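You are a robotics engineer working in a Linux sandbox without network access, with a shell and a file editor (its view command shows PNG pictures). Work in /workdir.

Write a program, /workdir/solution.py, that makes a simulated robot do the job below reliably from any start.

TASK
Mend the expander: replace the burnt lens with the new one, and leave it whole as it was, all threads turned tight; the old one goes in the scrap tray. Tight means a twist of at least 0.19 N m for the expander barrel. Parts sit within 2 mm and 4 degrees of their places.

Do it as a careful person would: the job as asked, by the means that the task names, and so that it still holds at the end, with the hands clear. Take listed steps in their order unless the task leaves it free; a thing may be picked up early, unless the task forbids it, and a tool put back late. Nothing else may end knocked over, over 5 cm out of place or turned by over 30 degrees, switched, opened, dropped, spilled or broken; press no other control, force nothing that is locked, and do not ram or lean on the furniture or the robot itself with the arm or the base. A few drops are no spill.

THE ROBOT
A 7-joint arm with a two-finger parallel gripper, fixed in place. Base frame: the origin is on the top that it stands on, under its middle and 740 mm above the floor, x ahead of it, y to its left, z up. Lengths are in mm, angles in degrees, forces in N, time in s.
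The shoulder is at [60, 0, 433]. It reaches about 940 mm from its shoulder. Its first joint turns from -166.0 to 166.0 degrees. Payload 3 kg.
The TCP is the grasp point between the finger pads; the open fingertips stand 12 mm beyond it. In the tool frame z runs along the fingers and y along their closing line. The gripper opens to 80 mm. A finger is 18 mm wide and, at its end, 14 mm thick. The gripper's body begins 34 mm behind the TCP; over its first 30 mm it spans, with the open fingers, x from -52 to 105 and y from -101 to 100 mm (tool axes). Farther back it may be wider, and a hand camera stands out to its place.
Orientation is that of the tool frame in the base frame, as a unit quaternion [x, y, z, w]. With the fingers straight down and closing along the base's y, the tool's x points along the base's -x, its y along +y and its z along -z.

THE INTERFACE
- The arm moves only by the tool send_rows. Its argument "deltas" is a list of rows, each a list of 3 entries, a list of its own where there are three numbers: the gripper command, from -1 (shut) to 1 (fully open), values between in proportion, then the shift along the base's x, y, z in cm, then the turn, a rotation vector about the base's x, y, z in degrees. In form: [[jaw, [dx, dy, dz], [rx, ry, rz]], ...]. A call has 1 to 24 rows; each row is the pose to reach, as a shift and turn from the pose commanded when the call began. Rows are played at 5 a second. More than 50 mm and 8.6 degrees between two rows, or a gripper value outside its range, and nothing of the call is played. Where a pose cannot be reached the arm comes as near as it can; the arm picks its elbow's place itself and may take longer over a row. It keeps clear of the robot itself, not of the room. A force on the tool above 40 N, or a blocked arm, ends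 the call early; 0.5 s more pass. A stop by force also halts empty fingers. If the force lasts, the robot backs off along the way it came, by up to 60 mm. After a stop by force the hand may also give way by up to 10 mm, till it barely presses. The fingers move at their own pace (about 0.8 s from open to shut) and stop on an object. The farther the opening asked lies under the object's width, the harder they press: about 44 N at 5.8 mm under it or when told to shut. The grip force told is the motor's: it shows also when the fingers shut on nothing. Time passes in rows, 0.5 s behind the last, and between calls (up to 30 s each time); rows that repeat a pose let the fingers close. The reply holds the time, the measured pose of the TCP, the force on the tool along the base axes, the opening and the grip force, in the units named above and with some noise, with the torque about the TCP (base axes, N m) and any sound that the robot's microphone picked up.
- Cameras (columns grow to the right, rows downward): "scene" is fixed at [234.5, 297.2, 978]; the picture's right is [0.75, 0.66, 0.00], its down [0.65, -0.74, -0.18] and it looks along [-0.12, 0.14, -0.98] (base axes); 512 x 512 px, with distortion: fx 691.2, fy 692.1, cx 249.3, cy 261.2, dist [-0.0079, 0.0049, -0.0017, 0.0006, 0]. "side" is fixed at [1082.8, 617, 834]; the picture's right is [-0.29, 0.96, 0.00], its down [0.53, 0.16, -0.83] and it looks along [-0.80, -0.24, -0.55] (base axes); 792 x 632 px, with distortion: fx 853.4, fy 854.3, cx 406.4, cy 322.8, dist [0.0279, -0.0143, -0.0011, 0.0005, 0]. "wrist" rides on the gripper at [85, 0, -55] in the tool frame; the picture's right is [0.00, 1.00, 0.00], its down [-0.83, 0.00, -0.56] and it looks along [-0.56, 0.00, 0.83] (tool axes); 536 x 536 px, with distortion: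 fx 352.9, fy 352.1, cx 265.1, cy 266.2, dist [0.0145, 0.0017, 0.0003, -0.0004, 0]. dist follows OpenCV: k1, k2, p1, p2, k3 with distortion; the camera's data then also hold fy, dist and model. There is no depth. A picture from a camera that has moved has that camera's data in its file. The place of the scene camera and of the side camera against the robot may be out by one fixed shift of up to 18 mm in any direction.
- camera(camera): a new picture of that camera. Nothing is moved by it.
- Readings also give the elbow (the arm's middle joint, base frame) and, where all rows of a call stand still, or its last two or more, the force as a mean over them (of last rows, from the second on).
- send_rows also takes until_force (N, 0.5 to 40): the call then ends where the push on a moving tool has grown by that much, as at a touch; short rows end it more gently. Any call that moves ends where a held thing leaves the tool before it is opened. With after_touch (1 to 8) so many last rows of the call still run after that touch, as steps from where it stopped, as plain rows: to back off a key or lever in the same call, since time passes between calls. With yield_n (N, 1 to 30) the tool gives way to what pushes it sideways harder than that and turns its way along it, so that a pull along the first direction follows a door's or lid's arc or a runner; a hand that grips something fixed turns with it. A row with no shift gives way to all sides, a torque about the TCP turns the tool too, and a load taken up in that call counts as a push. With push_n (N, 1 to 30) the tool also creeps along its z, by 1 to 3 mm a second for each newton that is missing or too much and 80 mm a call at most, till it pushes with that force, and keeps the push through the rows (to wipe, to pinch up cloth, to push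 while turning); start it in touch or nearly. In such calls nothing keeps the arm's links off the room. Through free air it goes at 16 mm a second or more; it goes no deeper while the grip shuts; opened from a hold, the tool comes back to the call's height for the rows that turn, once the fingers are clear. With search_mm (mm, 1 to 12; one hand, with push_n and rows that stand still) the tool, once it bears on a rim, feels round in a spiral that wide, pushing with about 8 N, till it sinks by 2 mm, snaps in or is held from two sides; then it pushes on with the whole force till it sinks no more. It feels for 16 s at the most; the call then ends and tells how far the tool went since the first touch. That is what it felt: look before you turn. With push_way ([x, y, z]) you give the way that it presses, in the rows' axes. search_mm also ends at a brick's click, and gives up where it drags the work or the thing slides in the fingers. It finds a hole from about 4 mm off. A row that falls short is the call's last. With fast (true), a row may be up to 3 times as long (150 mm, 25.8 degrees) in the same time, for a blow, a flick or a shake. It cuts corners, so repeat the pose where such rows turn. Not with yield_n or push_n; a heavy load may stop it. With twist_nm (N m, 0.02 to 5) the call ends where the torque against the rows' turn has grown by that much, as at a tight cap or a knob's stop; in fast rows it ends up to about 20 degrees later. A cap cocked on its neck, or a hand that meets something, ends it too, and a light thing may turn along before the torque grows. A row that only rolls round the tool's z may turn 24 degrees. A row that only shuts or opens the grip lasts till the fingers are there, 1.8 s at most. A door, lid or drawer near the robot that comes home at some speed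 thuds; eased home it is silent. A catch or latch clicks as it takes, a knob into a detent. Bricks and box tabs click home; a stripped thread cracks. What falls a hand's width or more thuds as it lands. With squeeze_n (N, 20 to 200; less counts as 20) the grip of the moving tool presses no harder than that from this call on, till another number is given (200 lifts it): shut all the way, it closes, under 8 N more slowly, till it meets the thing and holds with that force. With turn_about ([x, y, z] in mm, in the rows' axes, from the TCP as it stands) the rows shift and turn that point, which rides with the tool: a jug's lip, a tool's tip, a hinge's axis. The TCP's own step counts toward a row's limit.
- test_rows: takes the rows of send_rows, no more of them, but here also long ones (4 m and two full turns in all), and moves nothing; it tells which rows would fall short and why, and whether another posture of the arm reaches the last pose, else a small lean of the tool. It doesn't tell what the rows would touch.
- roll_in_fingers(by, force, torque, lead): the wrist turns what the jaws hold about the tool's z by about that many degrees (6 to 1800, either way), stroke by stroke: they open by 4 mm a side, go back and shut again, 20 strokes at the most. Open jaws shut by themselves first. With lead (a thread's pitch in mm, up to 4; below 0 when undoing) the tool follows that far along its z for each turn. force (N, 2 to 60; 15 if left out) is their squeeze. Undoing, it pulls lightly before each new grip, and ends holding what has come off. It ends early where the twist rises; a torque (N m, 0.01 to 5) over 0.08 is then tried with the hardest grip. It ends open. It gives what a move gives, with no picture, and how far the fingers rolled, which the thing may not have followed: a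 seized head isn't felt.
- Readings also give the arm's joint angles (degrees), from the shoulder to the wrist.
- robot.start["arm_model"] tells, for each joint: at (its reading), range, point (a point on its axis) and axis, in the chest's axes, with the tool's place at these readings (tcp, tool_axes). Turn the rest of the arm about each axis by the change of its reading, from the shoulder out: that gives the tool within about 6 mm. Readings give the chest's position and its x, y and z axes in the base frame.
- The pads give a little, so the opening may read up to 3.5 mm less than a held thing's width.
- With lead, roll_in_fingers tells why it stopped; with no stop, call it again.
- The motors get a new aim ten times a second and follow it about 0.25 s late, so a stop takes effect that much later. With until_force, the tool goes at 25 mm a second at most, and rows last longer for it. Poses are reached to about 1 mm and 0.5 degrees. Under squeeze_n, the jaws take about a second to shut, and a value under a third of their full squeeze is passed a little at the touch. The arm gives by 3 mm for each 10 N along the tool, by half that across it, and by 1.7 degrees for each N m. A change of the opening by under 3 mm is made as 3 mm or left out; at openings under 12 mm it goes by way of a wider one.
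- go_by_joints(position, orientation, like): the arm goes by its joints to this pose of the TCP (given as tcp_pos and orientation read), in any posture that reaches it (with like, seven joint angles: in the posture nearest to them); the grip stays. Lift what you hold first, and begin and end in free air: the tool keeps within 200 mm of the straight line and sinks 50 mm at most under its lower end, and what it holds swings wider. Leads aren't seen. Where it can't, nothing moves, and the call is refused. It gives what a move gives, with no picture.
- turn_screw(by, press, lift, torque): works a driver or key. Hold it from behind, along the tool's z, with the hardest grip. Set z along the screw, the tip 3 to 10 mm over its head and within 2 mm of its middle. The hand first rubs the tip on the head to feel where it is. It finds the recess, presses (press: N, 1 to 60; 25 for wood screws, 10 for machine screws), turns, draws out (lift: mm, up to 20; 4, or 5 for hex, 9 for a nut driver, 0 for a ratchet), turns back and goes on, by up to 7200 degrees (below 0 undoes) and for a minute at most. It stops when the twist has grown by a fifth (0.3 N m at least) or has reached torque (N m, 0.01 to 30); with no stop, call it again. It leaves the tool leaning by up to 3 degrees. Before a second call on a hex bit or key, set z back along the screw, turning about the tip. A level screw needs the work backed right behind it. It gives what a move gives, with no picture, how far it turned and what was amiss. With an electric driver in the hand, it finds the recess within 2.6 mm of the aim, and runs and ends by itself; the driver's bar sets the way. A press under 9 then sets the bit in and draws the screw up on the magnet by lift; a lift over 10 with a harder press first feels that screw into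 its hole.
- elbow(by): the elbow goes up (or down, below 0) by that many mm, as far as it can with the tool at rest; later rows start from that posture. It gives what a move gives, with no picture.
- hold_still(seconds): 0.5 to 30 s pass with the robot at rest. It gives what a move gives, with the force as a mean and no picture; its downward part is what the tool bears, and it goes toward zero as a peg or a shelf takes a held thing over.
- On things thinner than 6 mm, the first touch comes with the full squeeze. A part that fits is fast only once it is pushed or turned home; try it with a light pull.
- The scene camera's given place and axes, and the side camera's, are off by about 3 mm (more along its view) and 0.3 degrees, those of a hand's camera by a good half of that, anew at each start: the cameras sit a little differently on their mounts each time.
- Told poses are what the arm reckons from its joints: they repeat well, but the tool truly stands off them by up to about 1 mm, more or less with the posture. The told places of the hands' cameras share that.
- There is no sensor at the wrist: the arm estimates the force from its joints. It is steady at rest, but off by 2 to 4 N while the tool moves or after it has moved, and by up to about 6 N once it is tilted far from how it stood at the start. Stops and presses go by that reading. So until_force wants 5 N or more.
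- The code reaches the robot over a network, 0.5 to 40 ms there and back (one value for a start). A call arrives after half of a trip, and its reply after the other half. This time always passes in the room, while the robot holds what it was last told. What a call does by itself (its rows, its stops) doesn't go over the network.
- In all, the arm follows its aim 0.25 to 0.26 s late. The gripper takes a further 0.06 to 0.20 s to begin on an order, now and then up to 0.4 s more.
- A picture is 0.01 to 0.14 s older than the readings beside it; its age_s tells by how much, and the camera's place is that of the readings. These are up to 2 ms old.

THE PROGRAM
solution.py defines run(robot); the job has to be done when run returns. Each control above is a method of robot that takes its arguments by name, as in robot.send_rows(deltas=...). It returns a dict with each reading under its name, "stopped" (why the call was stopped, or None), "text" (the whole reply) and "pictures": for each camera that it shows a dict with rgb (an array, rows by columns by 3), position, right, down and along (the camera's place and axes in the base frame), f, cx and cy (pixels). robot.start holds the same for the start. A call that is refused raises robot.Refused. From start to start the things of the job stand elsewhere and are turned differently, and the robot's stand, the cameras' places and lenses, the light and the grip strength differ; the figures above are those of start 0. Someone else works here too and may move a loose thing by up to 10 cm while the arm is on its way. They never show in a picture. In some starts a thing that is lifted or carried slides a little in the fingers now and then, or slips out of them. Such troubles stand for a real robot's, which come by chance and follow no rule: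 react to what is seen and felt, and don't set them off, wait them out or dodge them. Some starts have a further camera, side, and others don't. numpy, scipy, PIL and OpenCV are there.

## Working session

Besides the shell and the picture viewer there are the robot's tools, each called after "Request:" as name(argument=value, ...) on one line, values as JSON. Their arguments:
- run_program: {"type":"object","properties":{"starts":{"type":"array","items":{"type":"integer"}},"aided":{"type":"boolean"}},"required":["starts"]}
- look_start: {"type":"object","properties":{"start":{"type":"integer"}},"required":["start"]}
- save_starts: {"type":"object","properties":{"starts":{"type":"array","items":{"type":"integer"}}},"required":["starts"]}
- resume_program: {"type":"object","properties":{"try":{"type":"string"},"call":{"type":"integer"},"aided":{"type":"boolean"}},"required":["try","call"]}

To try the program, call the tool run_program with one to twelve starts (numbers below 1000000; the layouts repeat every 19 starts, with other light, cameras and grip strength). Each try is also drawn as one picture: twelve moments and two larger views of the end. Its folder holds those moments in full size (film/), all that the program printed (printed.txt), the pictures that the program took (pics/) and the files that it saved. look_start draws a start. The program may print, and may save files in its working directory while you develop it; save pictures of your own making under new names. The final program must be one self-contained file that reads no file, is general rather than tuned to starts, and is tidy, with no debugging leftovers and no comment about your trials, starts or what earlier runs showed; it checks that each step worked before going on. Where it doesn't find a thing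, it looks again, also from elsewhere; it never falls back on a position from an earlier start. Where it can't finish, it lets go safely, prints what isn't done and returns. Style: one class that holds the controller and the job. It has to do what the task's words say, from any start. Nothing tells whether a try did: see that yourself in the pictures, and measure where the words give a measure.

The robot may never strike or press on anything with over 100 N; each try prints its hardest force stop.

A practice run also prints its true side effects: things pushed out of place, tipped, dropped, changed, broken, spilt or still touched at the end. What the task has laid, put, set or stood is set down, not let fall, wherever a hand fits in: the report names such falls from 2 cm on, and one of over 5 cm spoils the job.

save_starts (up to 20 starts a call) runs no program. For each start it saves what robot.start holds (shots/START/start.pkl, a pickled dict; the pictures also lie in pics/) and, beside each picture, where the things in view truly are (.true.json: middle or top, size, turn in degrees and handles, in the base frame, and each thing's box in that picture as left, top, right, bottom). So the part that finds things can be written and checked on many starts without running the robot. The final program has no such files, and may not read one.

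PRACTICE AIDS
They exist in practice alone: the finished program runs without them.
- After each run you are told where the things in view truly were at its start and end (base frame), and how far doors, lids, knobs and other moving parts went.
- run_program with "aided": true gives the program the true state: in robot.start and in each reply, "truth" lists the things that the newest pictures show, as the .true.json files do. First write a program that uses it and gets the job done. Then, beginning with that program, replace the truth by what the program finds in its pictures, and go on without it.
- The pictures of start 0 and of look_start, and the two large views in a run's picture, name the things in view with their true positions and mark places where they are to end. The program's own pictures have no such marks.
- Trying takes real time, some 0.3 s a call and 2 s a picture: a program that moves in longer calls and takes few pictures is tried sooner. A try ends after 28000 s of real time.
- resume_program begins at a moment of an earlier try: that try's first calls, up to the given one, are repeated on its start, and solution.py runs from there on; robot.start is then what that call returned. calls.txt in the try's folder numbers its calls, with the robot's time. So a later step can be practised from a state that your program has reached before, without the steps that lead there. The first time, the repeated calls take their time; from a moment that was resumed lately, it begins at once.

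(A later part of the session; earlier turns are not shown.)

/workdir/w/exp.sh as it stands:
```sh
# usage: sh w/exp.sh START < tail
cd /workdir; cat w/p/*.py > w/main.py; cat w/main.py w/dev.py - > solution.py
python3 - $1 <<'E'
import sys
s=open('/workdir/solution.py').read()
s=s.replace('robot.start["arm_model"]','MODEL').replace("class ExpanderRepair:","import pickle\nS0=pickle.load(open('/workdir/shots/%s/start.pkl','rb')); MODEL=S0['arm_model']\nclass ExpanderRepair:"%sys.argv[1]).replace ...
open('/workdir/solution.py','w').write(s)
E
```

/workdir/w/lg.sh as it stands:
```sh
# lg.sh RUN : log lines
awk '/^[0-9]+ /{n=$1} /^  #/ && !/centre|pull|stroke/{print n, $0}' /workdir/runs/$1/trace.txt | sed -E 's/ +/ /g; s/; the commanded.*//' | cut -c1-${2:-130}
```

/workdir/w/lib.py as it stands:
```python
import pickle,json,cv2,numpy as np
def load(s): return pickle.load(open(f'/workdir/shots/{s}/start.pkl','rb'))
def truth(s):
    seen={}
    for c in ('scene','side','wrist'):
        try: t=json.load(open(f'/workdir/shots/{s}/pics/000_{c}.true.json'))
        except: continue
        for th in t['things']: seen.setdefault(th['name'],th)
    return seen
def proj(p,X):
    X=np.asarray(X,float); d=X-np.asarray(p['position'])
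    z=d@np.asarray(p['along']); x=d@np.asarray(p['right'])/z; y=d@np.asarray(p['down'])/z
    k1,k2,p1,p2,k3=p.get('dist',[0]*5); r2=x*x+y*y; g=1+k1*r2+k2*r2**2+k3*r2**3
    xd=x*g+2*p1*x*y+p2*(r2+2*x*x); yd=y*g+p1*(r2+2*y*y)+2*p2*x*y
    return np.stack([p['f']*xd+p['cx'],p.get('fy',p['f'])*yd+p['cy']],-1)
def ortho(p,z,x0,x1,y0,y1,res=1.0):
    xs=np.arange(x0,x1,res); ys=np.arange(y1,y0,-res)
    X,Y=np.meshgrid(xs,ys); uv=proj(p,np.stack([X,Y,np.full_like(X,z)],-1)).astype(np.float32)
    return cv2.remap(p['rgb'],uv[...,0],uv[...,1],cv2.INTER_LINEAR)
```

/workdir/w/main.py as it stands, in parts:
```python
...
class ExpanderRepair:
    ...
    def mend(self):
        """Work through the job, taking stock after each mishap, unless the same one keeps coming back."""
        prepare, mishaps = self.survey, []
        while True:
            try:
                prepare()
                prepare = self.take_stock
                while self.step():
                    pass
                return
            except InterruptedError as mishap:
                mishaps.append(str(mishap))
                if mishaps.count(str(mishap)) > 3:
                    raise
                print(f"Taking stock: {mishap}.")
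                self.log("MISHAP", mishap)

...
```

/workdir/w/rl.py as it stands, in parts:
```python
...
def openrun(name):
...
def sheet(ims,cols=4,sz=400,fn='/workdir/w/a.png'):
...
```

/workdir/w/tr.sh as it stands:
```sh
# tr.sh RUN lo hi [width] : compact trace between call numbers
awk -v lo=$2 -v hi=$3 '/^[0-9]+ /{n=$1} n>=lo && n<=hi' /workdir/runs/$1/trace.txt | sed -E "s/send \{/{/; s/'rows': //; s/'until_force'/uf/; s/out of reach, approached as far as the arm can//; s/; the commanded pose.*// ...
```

View /workdir/w/a.png

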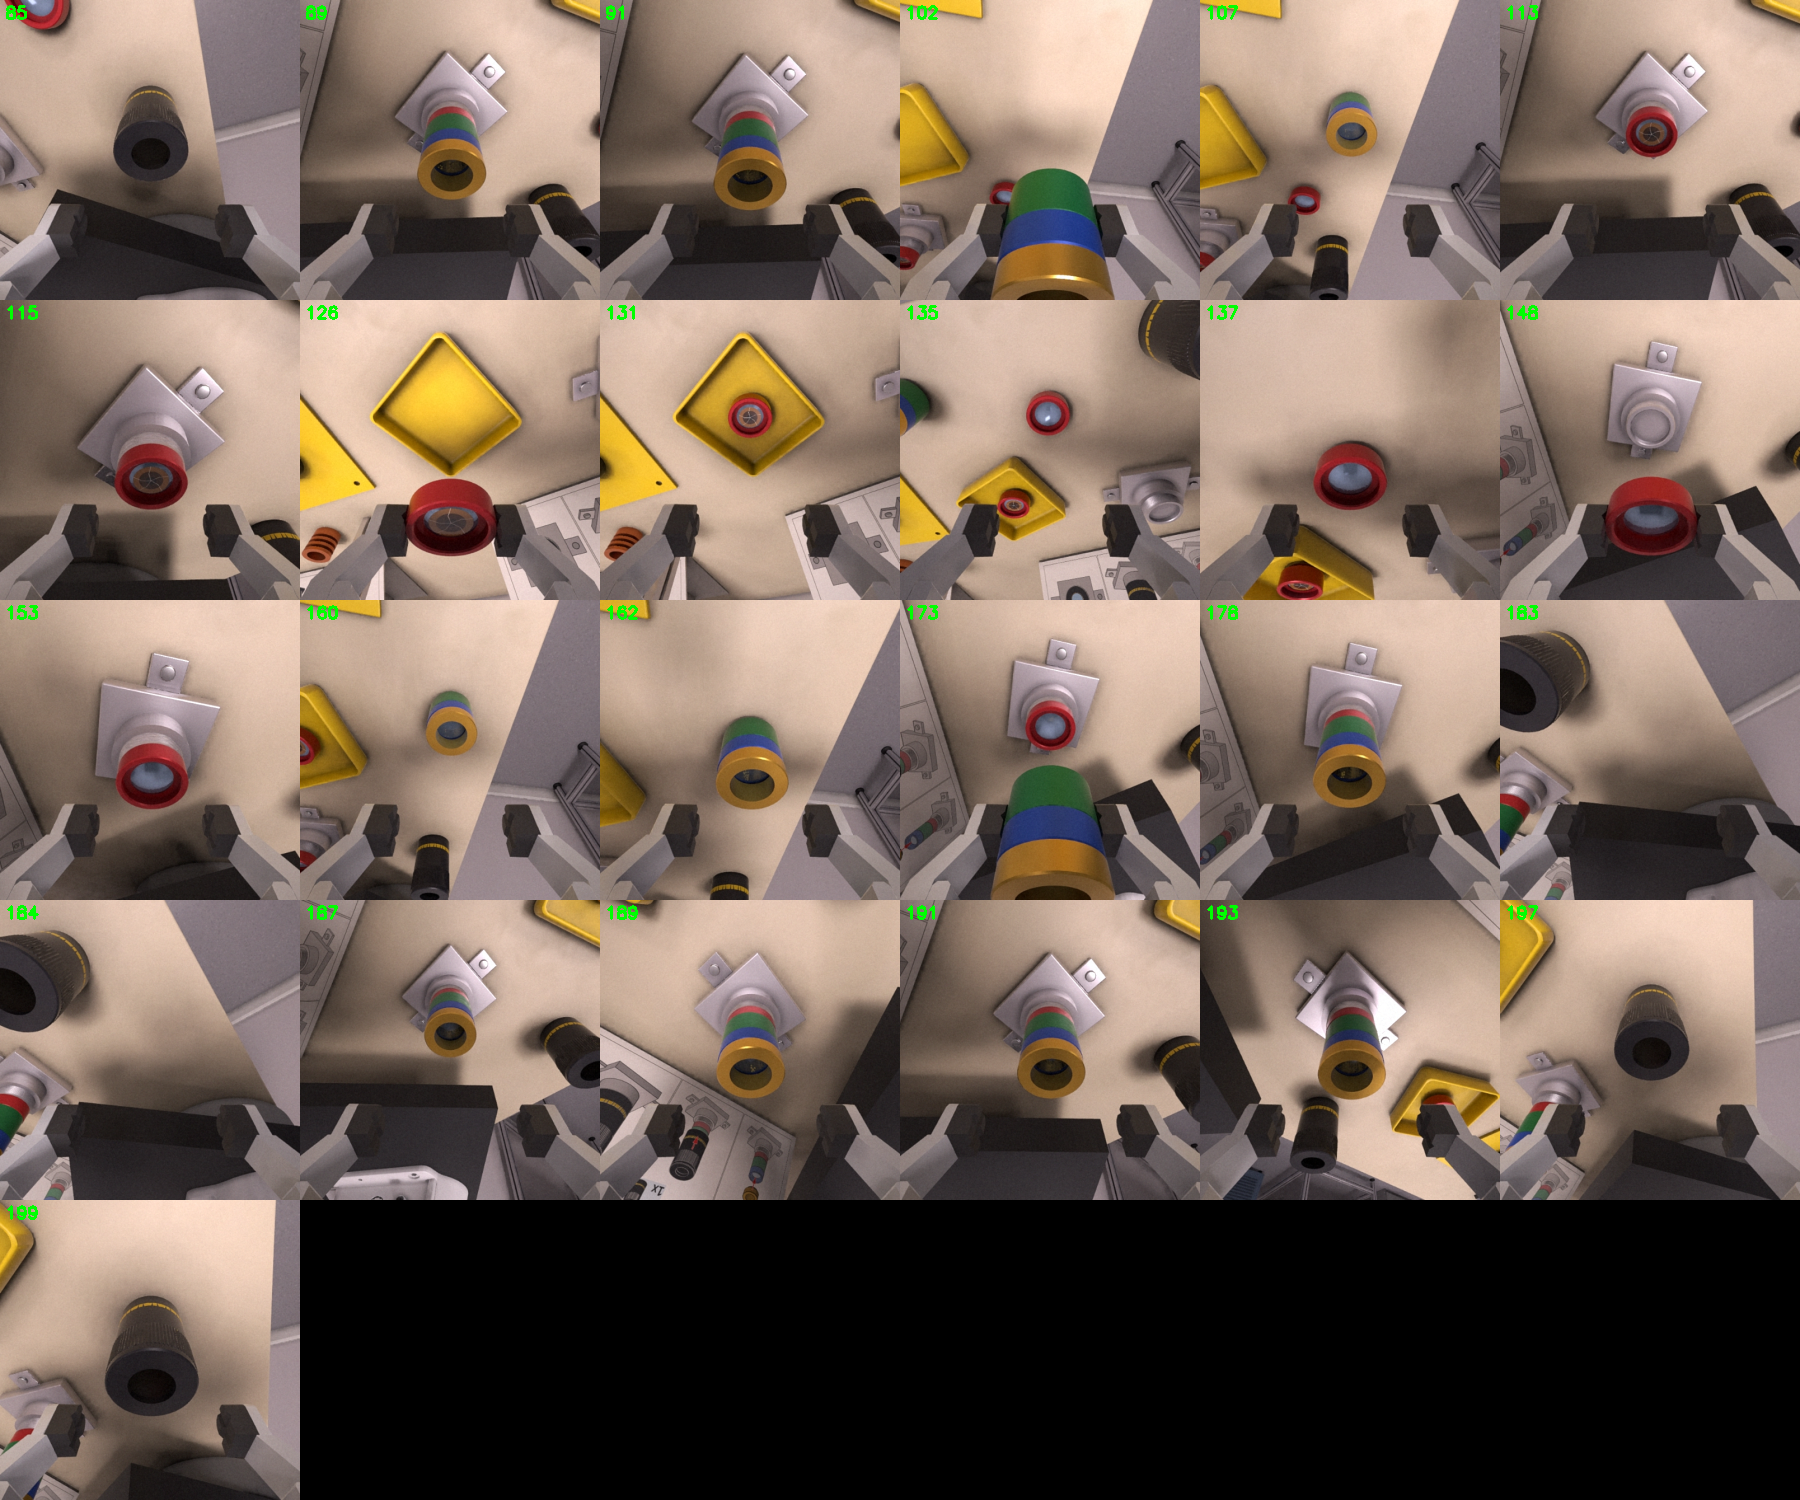

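```bash
cd /workdir; sh w/lg.sh 045_start72 170; cat w/drop.py; cat w/drop2.py; cat w/res.sh; cat w/ed.py
```

```text
19 # calibrated [200.12 196.77] 0.74 [-0.82 0.58 -0.41]
110 # hold barrel 0.25 [ 0. 0. -57.6]
112 # lowered barrel [296.1 91.91 0. ] 0.2
121 # inspect spacer [199.6 195.82 50. ] [-0.22 0.74 0. ] 1.0
132 # hold spacer -1.0 [ -0.42 0. -26.1 ]
134 # lowered spacer [176.1 319.91 0. ] 0.1
145 # inspect burnt lens [199.6 195.82 37. ] [-0.03 0.92 0. ] 1.0
156 # hold burnt lens 0.0 [ -4.86 0. -19.1 ]
158 # lowered burnt lens [305.7 325.71 4. ] 0.2
167 # inspect new lens [385.3 211.96 0. ] [-0.43 0. 0. ] 1.0
173 # inspect new lens [384.92 212.42 0. ] [-0.42 0.22 0. ] 1.0
184 # hold new lens 0.0 [ -4.53 0. -18.6 ]
186 # lowered new lens [199.6 195.82 37. ] 0.1
189 # seated new lens [0.6 1.12] 1.0
198 # inspect spacer [177.07 319.99 0. ] [-0.78 0.1 0. ] 1.0
202 # MISHAP the spacer has slipped out of the fingers
204 # identified ('spacer', 'output lens', 'pressure ring') [185.62 323.57 0. ]
215 # seated new lens [1.19 0.73] 1.0
215 # stock ('new lens',) {('barrel',): array([296.88, 93.84, 0. ]), ('burnt lens',): array([305.76, 328. , 4. ]), ('spacer', 'output lens', 'pressure ring'): array([185.
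241 # MISHAP the spacer could not be taken where it was
253 # seated new lens [1.13 0.78] 1.0
253 # identified ('output lens',) [187.83 365.09 0. ]
270 # stock ('new lens',) {('barrel',): array([296.88, 93.84, 0. ]), ('burnt lens',): array([305.76, 328. , 4. ]), ('output lens',): array([187.83, 365.09, 0. ])}
270 # MISHAP not found standing upright: pressure ring, spacer
283 # seated new lens [1.36 0.61] 1.0
300 # stock ('new lens',) {('barrel',): array([294.05, 88.92, 0. ]), ('burnt lens',): array([305.12, 324.01, 4. ]), ('output lens',): array([187.83, 365.09, 0. ])}
300 # MISHAP not found standing upright: pressure ring, spacer
313 # seated new lens [1.09 0.75] 1.0
330 # stock ('new lens',) {('barrel',): array([293.83, 88.71, 0. ]), ('burnt lens',): array([304.81, 323.84, 4. ]), ('output lens',): array([187.83, 365.09, 0. ])}
330 # MISHAP not found standing upright: pressure ring, spacer
343 # seated new lens [0.65 0.62] 1.0
360 # stock ('new lens',) {('barrel',): array([293.71, 89.04, 0. ]), ('burnt lens',): array([304.81, 324.04, 4. ]), ('output lens',): array([187.83, 365.09, 0. ])}
360 # Traceback (most recent call last):

NM = {'spacer': 'spacer tube', 'output lens': 'output lens', 'pressure ring': 'pressure ring', 'burnt lens': 'burnt lens'}
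def _run(robot):
    e = ExpanderRepair(robot); rng = np.random.default_rng(int(robot.start['tcp_pos'][0] * 10) % 1000 + int(robot.start['pictures']['wrist']['rgb'].sum() % 1000))
    def st():
        robot.camera(camera='wrist'); T = robot.truth
        return [(np.round(np.array(T[NM[p]]['centre']) - np.r_[A, 0]).astype(int).tolist(), T[NM[p]]['tilt']) for p in PILE]
    def ok(s): return all(t < 3 and abs(c[2] - z) < 1.5 for (c, t), z in zip(s, (65, 83, 95)))
    def short(s): return ' '.join('%d,%d,%d/%d' % (*c, t) for c, t in s)
    e.survey(); e.unscrew(); e.park(); A = np.round(e.axis)
    for k in range(10):
        load = PILE[rng.choice([0, 0, 1, 1, 2]):]
        e.pick(load); e.held = None; h = rng.uniform(8, 45); d = rng.uniform(1.5, 4.5)
        e.send(h * UP, count=3); e.send(np.r_[d * e.heading(rng.uniform(0, 360)), 0], np.r_[rng.uniform(0, 6) * e.heading(rng.uniform(0, 360)), 0], count=2); e.release(); e.stacked += load
        e.set_jaws(66); e.rise(150); s = st(); line = 'drop %d h%d d%.1f: %s' % (len(load), h, d, '' if ok(s) else short(s))
        if any(np.hypot(*c[:2]) > 25 for c, t in s): print(line, 'OFF'); return
        y0 = sum(e.stroke()) / 2
        for yaw in (y0 - 45, y0 + 45, y0, y0 + 80):
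            if ok(s): break
            e.move(np.r_[e.axis, 150], yaw)
            for z in (63, 87, 100):
                if e.move(np.r_[e.axis, z], yaw, step=5, until_force=8): line += ' STOP'
                else: e.grip(NEW); line += ' w%.0f' % e.now['width']; e.set_jaws(66)
            e.rise(150); s = st(); line += ' | y%d ' % yaw + ('ok' if ok(s) else short(s))
            if any(np.hypot(*c[:2]) > 25 for c, t in s): print(line, 'OFF'); return
        print(line)
        if not ok(s): return

NM = {'spacer': 'spacer tube', 'output lens': 'output lens', 'pressure ring': 'pressure ring', 'burnt lens': 'burnt lens'}
def _run(robot):
    e = ExpanderRepair(robot); rng = np.random.default_rng(int(robot.start['pictures']['wrist']['rgb'].sum() % 100000))
    def st(A):
        robot.camera(camera='wrist'); T = robot.truth
        return [(np.round(np.array(T[NM[p]]['centre']) - np.r_[A[:2], 0]).astype(int).tolist(), T[NM[p]]['tilt']) for p in PILE]
    def ok(s): return all(t < 3 and abs(c[2] - s[0][0][2] - z) < 1.5 for (c, t), z in zip(s, (0, 18, 30)))
    def short(s): return 'ok' if ok(s) else ' '.join('%d,%d,%d/%d' % (*c, t) for c, t in s)
    e.survey(); e.unscrew(); e.park(); table = rng.random() < TABLE
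    if table: e.pick(PILE); e.park()
    for k in range(7):
        A = e.places.get(PILE, e.seat(PILE))
        e.pick(PILE); e.held = None; h = rng.uniform(40, 90) if table else rng.uniform(15, 50); d = rng.uniform(1.5, 4)
        e.send(h * UP, count=3); e.send(np.r_[d * e.heading(rng.uniform(0, 360)), 0], np.r_[rng.uniform(3, 14 if table else 5) * e.heading(rng.uniform(0, 360)), 0], count=2); e.release()
        e.rise(150); s = st(A); line = 'drop %s h%d: %s' % ('T' if table else 'E', h, short(s))
        if ok(s):
            if table: e.places[PILE] = np.r_[A[:2] + s[0][0][:2], 0]
            else: e.stacked += PILE
            print(line); continue
        for j in range(3):
            try: e.take_stock(); done = True
            except InterruptedError: done = False
            except RuntimeError as err: print(line, err); return
            e.rise(150); s = st(A); line += ' | ' + short(s)
            if done: break
        print(line, [l for l in e.places if set(l) & set(PILE)])
        if not ok(s) or not (PILE in e.places or e.stacked[1:] == PILE): return
TABLE = 0.7
# res.sh RUN CALL : build for resume_program with the state saved at that call
s=${1##*start}; sh /workdir/w/exp.sh $((s % 19)) <<E

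def _run(robot):
    e = ExpanderRepair(robot); e.__dict__.update(pickle.load(open('/workdir/runs/$1/state$2.pkl', 'rb'))); e.survey = e.take_stock
    $3
    e.run()
E
def rep(f,a,b):
    p=f'/workdir/w/p/{f}.py'; s=open(p).read()
    assert s.count(a)==1,(f,s.count(a),a[:60]); open(p,'w').write(s.replace(a,b))
def fn(f,name,new):
    """replace a method"""
    import re
    p=f'/workdir/w/p/{f}.py'; s=open(p).read()
    m=re.search(r'(    @\w+\n)?    def '+name+r'\(.*?\n\n(?=    def |    @|    # ----|\ndef |\Z)',s,re.S); assert m,name
    open(p,'w').write(s[:m.start()]+new+s[m.end():])
```

```bash
cd /workdir; sh w/tr.sh 045_start72 196 242 150 | grep -v test_rows; cat > w/t10.py <<'E'
from rl import *
e,P=openrun('045_start72')
ks=[k for k in sorted(P) if 196<=k<=260]
print(ks)
sheet([(k,P[k]['rgb']) for k in ks],cols=5,sz=360)
E
cd w; python3 t10.py
```

```text
196 camera []
197 {uf: 10,(3,0.35,[-0.6,-3.0,-58.5])} R436 t283.2 p[176.9,319.2,81.3] yaw -41.4 tilt 0.0 F[-2.2,-0.6,1.0] w52.6 0.1 q[70,26,0,160,-3,-6,-66]  
198 camera []
  # inspect spacer [177.07 319.99   0.  ] [-0.78  0.1   0.  ] 1.0
199 {uf: 8,(11,0.35,[-0.6,0.9,-50.3])} R440 t286.7 p[176.0,320.5,30.9] yaw -41.4 tilt 0.0 F[-1.6,0.1,1.6] w52.6 0.1 q[70,38,-1,155,-3,-13,-65]  
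200 {uf: 8,(3,0.35,[0.3,-0.4,-4.9])} R441 t287.8 p[176.6,320.4,26.7] yaw -41.9 tilt 0.0 F[-0.7,0.7,2.1] w52.6 0.0 q[70,39,-1,154,-3,-13,-65]  
201 {'squeeze_n': 40,(2,-1.0,[0.0,0.0,0.0])} R445 t289.4 p[176.5,320.3,26.6] yaw -41.8 tilt 0.1 F[-0.8,0.7,2.2] w41.3 27.0 q[70,39,-1,154,-3,-13,-65] 
202 {(7,-1.0,[0.0,0.0,122.0])} R451 t291.3 p[176.8,319.8,148.3] yaw -41.8 tilt 0.3 F[-0.7,0.6,0.2] w0.0 7.7 q[66,9,1,165,-4,4,-65] stopped in row 7: t
  # MISHAP the spacer has slipped out of the fingers
203 {(2,np.float64(0.25),[0.0,0.0,0.0])} R452 t292.8 p[176.8,319.8,148.0] yaw -41.8 tilt 0.2 F[-0.8,0.3,0.3] w49.5 0.1 q[66,10,2,165,-4,4,-65]  
204 camera []
  # identified ('spacer','output lens','pressure ring') [185.62 323.57   0.  ]
205 go_b {} R457 t296.6 p[204.6,324.7,150.5] yaw -30.4 tilt 6.6 F[-2.2,-0.3,0.8] w49.5 0.0 q[59,12,-4,161,-53,0,-41]  
206 go_b {} R459 t298.4 p[212.4,273.2,145.3] yaw -15.8 tilt 6.9 F[-2.4,-0.1,2.6] w49.5 0.2 q[53,14,-9,158,-98,-5,-21]  
207 go_b {} R461 t300.2 p[199.5,195.7,141.3] yaw 10.7 tilt 0.1 F[-1.5,2.0,0.3] w49.5 0.1 q[65,17,-21,154,-145,-11,0]  
208 {(2,np.float64(0.25),[0.1,0.1,44.7])} R461 t301.1 p[199.4,195.1,185.2] yaw 10.6 tilt 0.1 F[-2.5,0.8,0.3] w49.5 0.0 q[87,10,-40,154,-157,-18,15]  
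209 camera []
210 {(6,np.float64(0.25),[0.2,0.7,-44.2],[-0.0,-0.1,-46.5])} R465 t303.5 p[200.1,196.2,141.3] yaw -36.0 tilt 0.6 F[-1.7,1.5,2.6] w49.5 0.1 q[75,17,-34
211 camera []
212 {(6,np.float64(0.25),[-0.5,-0.4,-0.3],[0.4,0.4,46.6])} R469 t306.1 p[199.6,196.0,141.3] yaw 10.8 tilt 0.3 F[-1.6,1.6,2.6] w49.5 0.0 q[65,17,-21,15
213 camera []
214 {(6,np.float64(0.25),[0.0,-0.2,-0.3],[-0.3,-0.0,46.3])} R473 t308.8 p[199.2,195.7,140.8] yaw 57.1 tilt 0.7 F[-1.7,-0.4,1.8] w49.5 0.0 q[68,18,-24,
215 camera []
  # seated new lens [1.19 0.73] 1.0
  # stock ('new lens',) {('barrel',): array([296.88, 93.84,  0.  ]),('burnt lens',): array([305.76,328.  ,  4.  ]),('spacer','output lens','pressure r
216 {(2,0.6,[0.0,0.0,0.0])} R476 t310.9 p[199.2,195.9,141.0] yaw 56.8 tilt 0.6 F[-1.6,-0.4,1.7] w63.6 0.0 q[67,17,-24,154,-143,-12,-47]  
217 go_b {} R477 t312.8 p[216.8,277.3,141.5] yaw 16.3 tilt 6.8 F[-0.5,-0.5,-0.2] w63.6 0.2 q[58,15,-14,157,-96,-6,-55]  
218 go_b {} R478 t314.6 p[212.3,328.8,144.6] yaw -13.4 tilt 6.1 F[-2.2,-0.6,1.2] w63.6 0.0 q[61,14,-5,160,-47,0,-62]  
219 go_b {} R480 t316.5 p[185.8,323.5,139.8] yaw -41.5 tilt 0.3 F[-0.6,0.0,1.0] w63.6 0.0 q[69,12,0,163,1,3,-70]  
221 {uf: 8,(23,0.6,[-0.2,0.1,-113.8])} R484 t321.7 p[185.2,323.7,32.3] yaw -41.5 tilt 0.3 F[-2.9,0.6,2.0] w63.6 0.1 q[69,37,0,154,0,-11,-69] stopped i
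222 {uf: 8,(1,0.6,[0.4,-0.1,4.7])} R485 t322.4 p[186.3,323.9,36.5] yaw -41.5 tilt 0.1 F[-2.4,0.7,1.9] w63.6 0.1 q[68,36,0,154,0,-11,-69]  
223 {'squeeze_n': 40,(2,-1.0,[0.0,0.0,0.0])} R488 t324.2 p[185.4,323.4,36.6] yaw -41.5 tilt 0.1 F[-2.1,0.6,2.0] w40.6 27.1 q[68,36,0,154,0,-11,-69]  
224 {(2,0.6,[0.0,0.0,0.0])} R490 t325.3 p[185.4,323.4,36.6] yaw -41.5 tilt 0.1 F[-2.1,0.5,1.9] w63.6 0.0 q[68,36,0,154,0,-11,-69]  
225 {uf: 8,(3,0.6,[0.2,0.2,13.4])} R491 t326.4 p[185.9,323.2,49.8] yaw -41.5 tilt 0.0 F[-1.2,-0.5,1.3] w63.6 0.0 q[68,33,0,156,0,-10,-69]  
226 {'squeeze_n': 40,(2,-1.0,[0.0,0.0,0.0])} R499 t332.1 p[186.4,323.6,50.0] yaw -41.5 tilt 0.0 F[-1.4,-0.8,0.9] w19.5 27.6 q[68,33,0,156,0,-9,-69]  
227 {(2,0.6,[0.0,0.0,0.0])} R502 t333.6 p[186.4,323.5,50.4] yaw -41.4 tilt 0.1 F[-1.0,-0.5,1.2] w64.0 0.1 q[68,33,0,156,0,-9,-69]  
228 {(2,0.6,[0.0,0.0,0.0])} R504 t334.5 p[186.3,323.4,50.4] yaw -41.4 tilt 0.1 F[-0.9,-0.5,1.2] w64.0 0.0 q[68,33,0,156,0,-9,-69]  
229 {(5,0.6,[0.0,0.0,89.6])} R505 t336.1 p[186.2,323.4,139.2] yaw -41.4 tilt 0.1 F[-0.4,0.3,1.3] w64.0 0.0 q[67,12,0,163,-1,4,-69]  
230 go_b {} R506 t337.1 p[185.6,323.7,140.0] yaw -26.2 tilt 0.1 F[-1.3,-1.1,-0.8] w64.0 0.0 q[66,12,1,163,-3,4,-82]  
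232 {uf: 8,(23,0.6,[0.0,-0.1,-114.0])} R511 t341.4 p[185.6,323.7,54.2] yaw -26.5 tilt 0.2 F[-1.6,1.4,2.8] w64.0 0.0 q[69,32,-1,156,-4,-9,-80] stopped 
233 {uf: 8,(4,0.6,[0.0,-0.1,-17.2])} R513 t342.5 p[185.6,323.7,48.5] yaw -26.5 tilt 0.2 F[-2.1,0.5,2.9] w64.0 0.2 q[69,34,-1,155,-4,-10,-80] stopped i
234 {uf: 8,(1,0.6,[0.0,-0.1,1.5])} R514 t343.2 p[185.7,323.5,50.1] yaw -26.5 tilt 0.3 F[-1.6,1.2,2.6] w64.0 0.0 q[68,33,-1,156,-5,-10,-80]  
235 {'squeeze_n': 40,(2,-1.0,[0.0,0.0,0.0])} R524 t348.9 p[185.5,323.8,51.4] yaw -26.4 tilt 0.4 F[-1.3,1.6,4.8] w25.0 27.0 q[68,33,-1,156,-5,-10,-80] 
236 {(2,0.6,[0.0,0.0,0.0])} R526 t350.2 p[185.6,323.2,50.3] yaw -26.4 tilt 0.4 F[-1.0,0.7,2.2] w64.0 0.0 q[68,33,-1,156,-5,-10,-80]  
237 {(2,0.35,[0.0,0.0,0.0])} R528 t351.4 p[185.6,323.2,50.2] yaw -26.4 tilt 0.4 F[-0.9,0.7,2.2] w53.8 0.0 q[68,33,-1,156,-5,-10,-80]  
238 {(5,0.35,[0.0,0.0,89.8])} R530 t352.9 p[186.0,323.0,139.4] yaw -26.4 tilt 0.4 F[-1.4,-0.3,0.8] w53.8 0.0 q[63,12,3,163,-6,3,-80]  
239 go_b {} R530 t353.7 p[185.5,323.8,140.2] yaw -26.3 tilt 0.1 F[-1.4,-0.3,1.7] w53.8 0.0 q[65,12,1,163,-6,4,-79]  
241 camera []
  # MISHAP the spacer could not be taken where it was
242 camera []
[196, 198, 204, 209, 211, 213, 215, 241, 242, 247, 249, 251, 253, 258, 260]
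```

View /workdir/w/a.png

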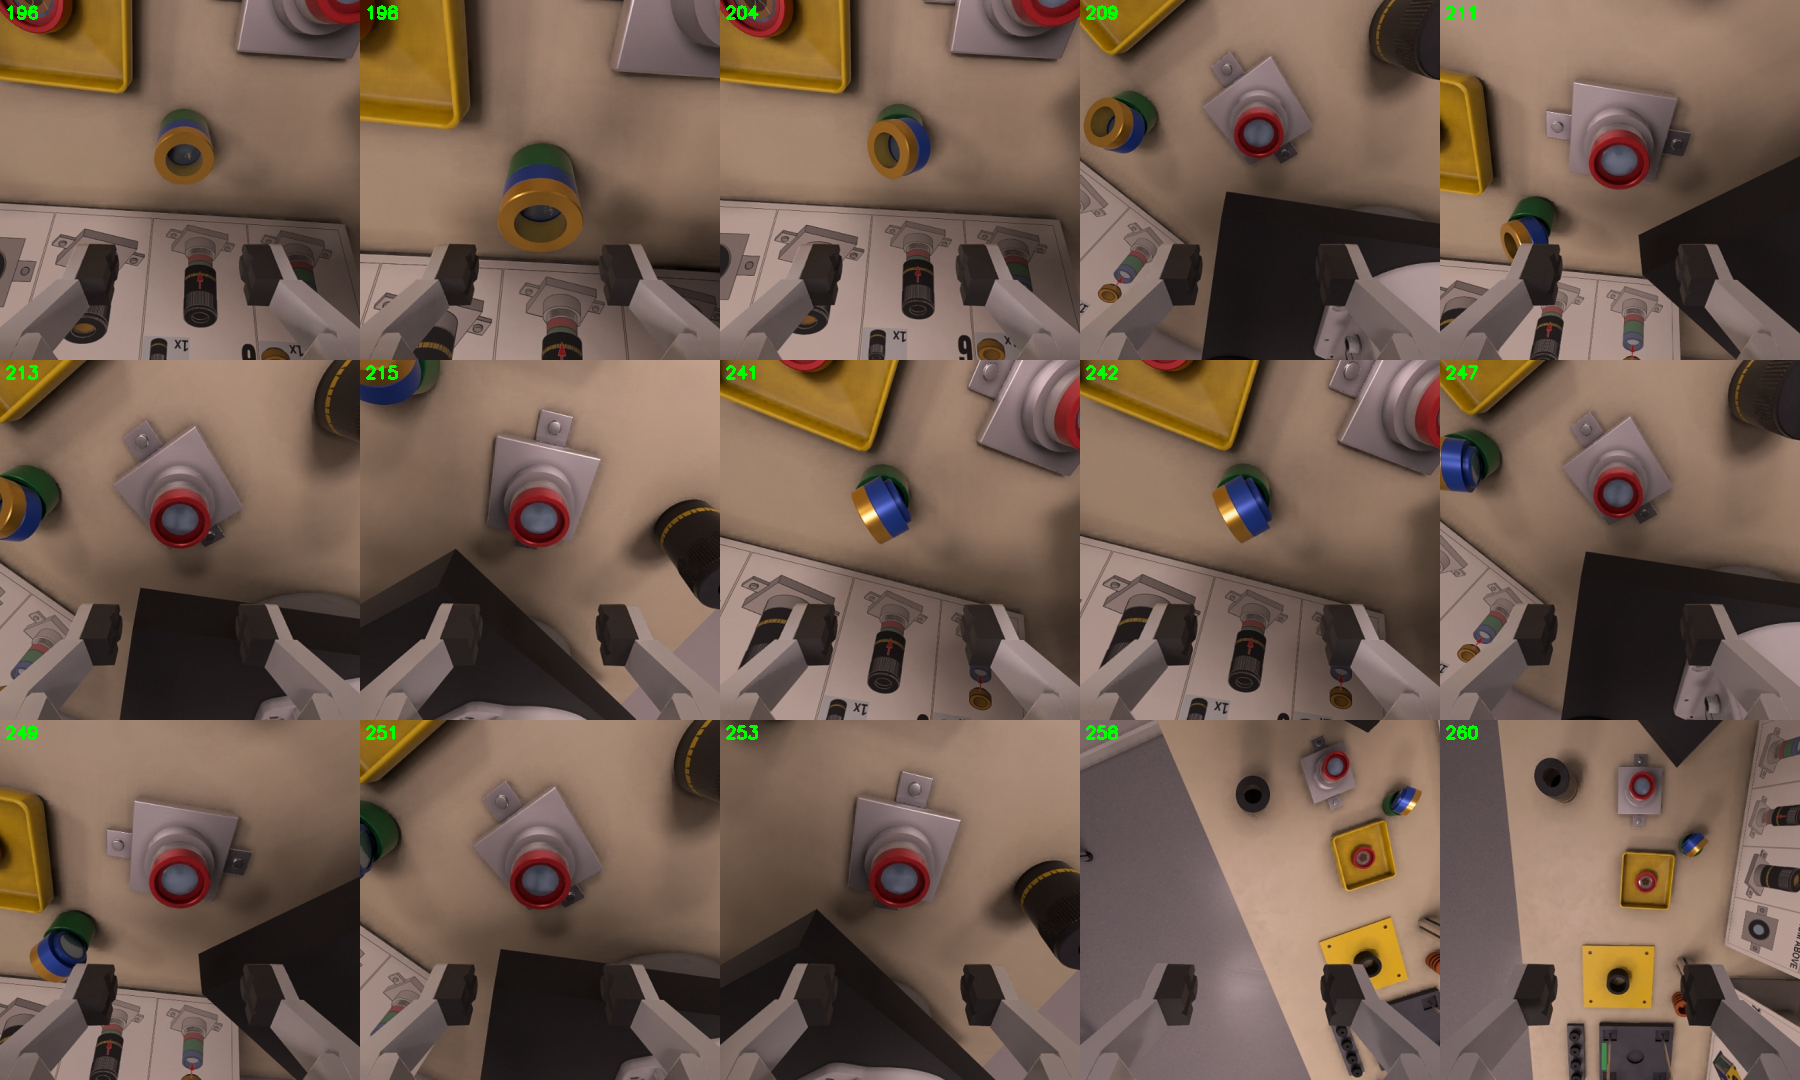

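```bash
cd /workdir; ls runs | sed 's/_start.*//' | uniq -c | tr '\n' ' ' | sed -E 's/ +/ /g'; echo; for d in runs/*; do if grep -qs "left the tool\|slipped" $d/printed.txt $d/trace.txt; then echo "$d: $(grep -h "slipped" $d/printed.txt | sed 's/Taking stock: //; s/ has slipped out of the fingers//' | sort | uniq -c | tr '\n' ' ' | sed -E 's/ +/ /g') => $(tail -1 $d/printed.txt | cut -c1-70)"; fi; done
```

```text
 1 002 1 003 1 004 1 005 1 006 1 007 1 008 1 009 1 010 1 011 1 012 1 013 1 014 12 015 10 016 1 017 1 018 1 019 1 020 4 021 2 022 8 023 2 024 2 025 6 026 12 027 12 028 8 029 1 030 8 031 1 032 1 033 1 034 1 035 8 036 10 037 10 038 12 039 12 040 6 041 1 042 10 043 3 044 6 045 12 046 12 047 
runs/026_start2:  1 the barrel. 1 the spacer.  => The expander is mended.
runs/026_start9:  1 the spacer.  => The expander is mended.
runs/028_start45:  1 the spacer.  => The expander is mended.
runs/029_start1:  1 While withdrawing: the barrel.  => Not done: the expander is not whole; the barrel has not been tightened
runs/029_start12:  3 the barrel.  => Not done: the new lens is not fitted; the expander is not whole; the b
runs/029_start2:  3 the barrel.  => Not done: the expander is not whole; the barrel has not been tightened
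runs/029_start44:  1 the spacer.  => Not done: the expander is not whole; the barrel has not been tightened
runs/029_start45:  2 the barrel.  => Not done: the new lens is not fitted; the expander is not whole; the b
runs/029_start7:  1 the new lens.  => Not done: the new lens is not fitted; the expander is not whole; the b
runs/031_start2:  1 the spacer.  => Not done: the expander is not whole; the barrel has not been tightened
runs/031_start4:  1 the new lens.  => Not done: the barrel has not been tightened.
runs/031_start44:  1 the spacer.  => Not done: the expander is not whole; the barrel has not been tightened
runs/031_start45:  1 the barrel.  => Not done: the burnt lens is not in the scrap tray; the new lens is not
runs/031_start7:  1 the new lens.  => Not done: the new lens is not fitted; the expander is not whole; the b
runs/031_start9:  1 the spacer.  => Not done: the expander is not whole; the barrel has not been tightened
runs/036_start13:  => drop 2 h15 d3.9: 0,1,65/0 2,-1,86/11 0,1,98/11 STOP w41 w41 | y-31 ok
runs/040_start76:  1 the spacer.  => Not done: the burnt lens is not in the scrap tray; the new lens is not
runs/040_start79:  1 the spacer.  => Not done: the expander is not whole; the barrel has not been tightened
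runs/044_start13:  =>   ! 136 go_b 158 the held thing left the tool; the commanded p ['heard
runs/045_start72:  1 the spacer.  => Not done: the expander is not whole; the barrel has not been tightened
runs/046_start88:  1 the new lens.  => The expander is mended.
```

```bash
cd /workdir; for r in 040_start76 040_start79 026_start2 026_start9 028_start45 046_start88; do echo "== $r"; grep -n -B2 -A0 "MISHAP.*slipped\|left the tool" runs/$r/trace.txt | grep -v test_rows | sed -E 's/ T\[[^]]*\]//; s/ q\[[^]]*\]//; s/ F\[[^]]*\]//' | cut -c1-190 | head -5; done; cat > w/t10.py <<'E'
from rl import *
import re
ims=[]
for r in ['040_start76','040_start79']:
    e,P=openrun(r)
    n=None
    for l in open(f'/workdir/runs/{r}/trace.txt'):
        m=re.match(r'(\d+) ',l)
        if m: last=int(m.group(1))
        if 'MISHAP' in l: n=last; break
    ks=[k for k in sorted(P) if k>=n-3][:8]
    ims+=[(f'{r[-2:]} {k}',P[k]['rgb']) for k in ks]
sheet(ims,cols=4,sz=360)
E
cd w; python3 t10.py
```

```text
== 040_start76
98-93 send {'until_force': 8, 'rows': (3, 0.35, [-0.4, -0.3, -5.3], [-0.0, -0.0, -0.1])} R183 t145.9 p[94.3, 302.1, 76.2] yaw 83.7 tilt 0.0 w54.0 0.1  
99-94 send {'squeeze_n': 40, 'rows': (2, -1.0, [0.0, 0.0, 0.0], [0.0, 0.0, 0.0])} R186 t147.2 p[94.3, 302.1, 76.3] yaw 83.7 tilt 0.0 w41.4 25.4  
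100:95 send {'rows': (4, -1.0, [0.0, 0.0, 72.0], [0.0, 0.0, 0.0])} R189 t148.6 p[94.1, 302.1, 141.7] yaw 83.7 tilt 0.3 w0.0 20.9 stopped in row 4: the held thing left the tool; the commanded
101:  # MISHAP the spacer has slipped out of the fingers
== 040_start79
110-105 send {'until_force': 8, 'rows': (3, 0.35, [-0.7, 0.6, -5.3], [0.2, 0.3, -0.3])} R190 t159.4 p[278.7, 146.9, 75.7] yaw 33.5 tilt 0.2 w53.9 0.0  
111-106 send {'squeeze_n': 40, 'rows': (2, -1.0, [0.0, 0.0, 0.0], [0.0, 0.0, 0.0])} R195 t161.0 p[279.1, 146.7, 75.7] yaw 33.6 tilt 0.2 w40.9 39.0  
112:107 send {'rows': (4, -1.0, [0.0, 0.0, 72.0], [0.0, 0.0, 0.0])} R198 t162.2 p[279.9, 147.4, 147.1] yaw 33.2 tilt 0.6 w32.2 0.0 stopped in row 4: the held thing left the tool; the command
113:  # MISHAP the spacer has slipped out of the fingers
== 026_start2
93-86 send {'until_force': 8, 'rows': (3, 0.35, [-0.2, 0.2, -4.9], [-0.1, -0.0, -0.0])} R171 t136.6 p[279.4, 46.8, 75.9] yaw 12.1 tilt 0.4 w53.8 0.0  
94-87 send {'squeeze_n': 40, 'rows': (2, -1.0, [0.0, 0.0, 0.0], [0.0, 0.0, 0.0])} R175 t138.1 p[279.4, 46.8, 75.9] yaw 12.1 tilt 0.4 w41.0 40.2  
95:88 send {'rows': (4, -1.0, [0.0, 0.0, 62.0], [0.0, 0.0, 0.0])} R178 t139.6 p[279.5, 46.6, 137.7] yaw 11.9 tilt 0.4 w18.8 0.6 stopped in row 4: the held thing left the tool; the commanded 
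96-89 go_b {} R181 t141.9 p[433.2, 158.9, 135.7] yaw 13.2 tilt 11.9 w0.0 8.8  
97:  # MISHAP the spacer has slipped out of the fingers
== 026_start9
93-86 send {'until_force': 8, 'rows': (3, 0.35, [0.7, 0.5, -5.0], [0.1, -0.1, 0.3])} R187 t140.3 p[94.1, 302.5, 75.8] yaw 83.7 tilt 0.4 w54.0 0.1  
94-87 send {'squeeze_n': 40, 'rows': (2, -1.0, [0.0, 0.0, 0.0], [0.0, 0.0, 0.0])} R192 t142.4 p[94.2, 302.5, 75.8] yaw 83.7 tilt 0.4 w41.2 36.9  
95:88 send {'rows': (4, -1.0, [0.0, 0.0, 62.0], [0.0, 0.0, 0.0])} R198 t143.9 p[94.2, 302.8, 138.2] yaw 83.7 tilt 0.4 w8.8 0.1 stopped in row 4: the held thing left the tool; the commanded p
96-89 go_b {} R200 t146.3 p[122.7, 585.2, 144.3] yaw 57.1 tilt 27.5 w0.0 28.6  
97:  # MISHAP the spacer has slipped out of the fingers
== 028_start45
166-150 send {'until_force': 8, 'rows': (3, 0.35, [0.1, 0.1, -5.1], [-0.2, 0.3, -0.0])} R349 t240.6 p[512.7, 200.4, 26.9] yaw 152.9 tilt 0.3 w52.9 0.1  
167-151 send {'squeeze_n': 40, 'rows': (2, -1.0, [0.0, 0.0, 0.0], [0.0, 0.0, 0.0])} R353 t242.5 p[512.7, 200.5, 27.0] yaw 152.9 tilt 0.3 w41.6 26.2  
168:152 send {'rows': (6, -1.0, [0.0, 0.0, 112.0], [0.0, 0.0, 0.0])} R356 t244.0 p[512.6, 200.7, 107.8] yaw 152.9 tilt 0.2 w0.0 19.1 stopped in row 5: the held thing left the tool; the comma
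169:  # MISHAP the spacer has slipped out of the fingers
== 046_start88
139-128 send {'until_force': 8, 'rows': (3, 0.35, [-0.1, -0.8, -5.1], [-0.2, -0.1, -0.2])} R306 t200.9 p[48.3, 347.9, 19.0] yaw 26.1 tilt 0.2 w52.6 0.0  
140-129 send {'squeeze_n': 40, 'rows': (2, -1.0, [0.0, 0.0, 0.0], [0.0, 0.0, 0.0])} R308 t202.6 p[48.6, 347.8, 19.0] yaw 26.1 tilt 0.4 w40.6 31.1  
141:130 send {'rows': (7, -1.0, [0.0, 0.0, 122.0], [0.0, 0.0, 0.0])} R310 t203.9 p[48.2, 347.1, 91.5] yaw 26.1 tilt 0.3 w0.0 16.3 stopped in row 5: the held thing left the tool; the commande
142:  # MISHAP the new lens has slipped out of the fingers
```

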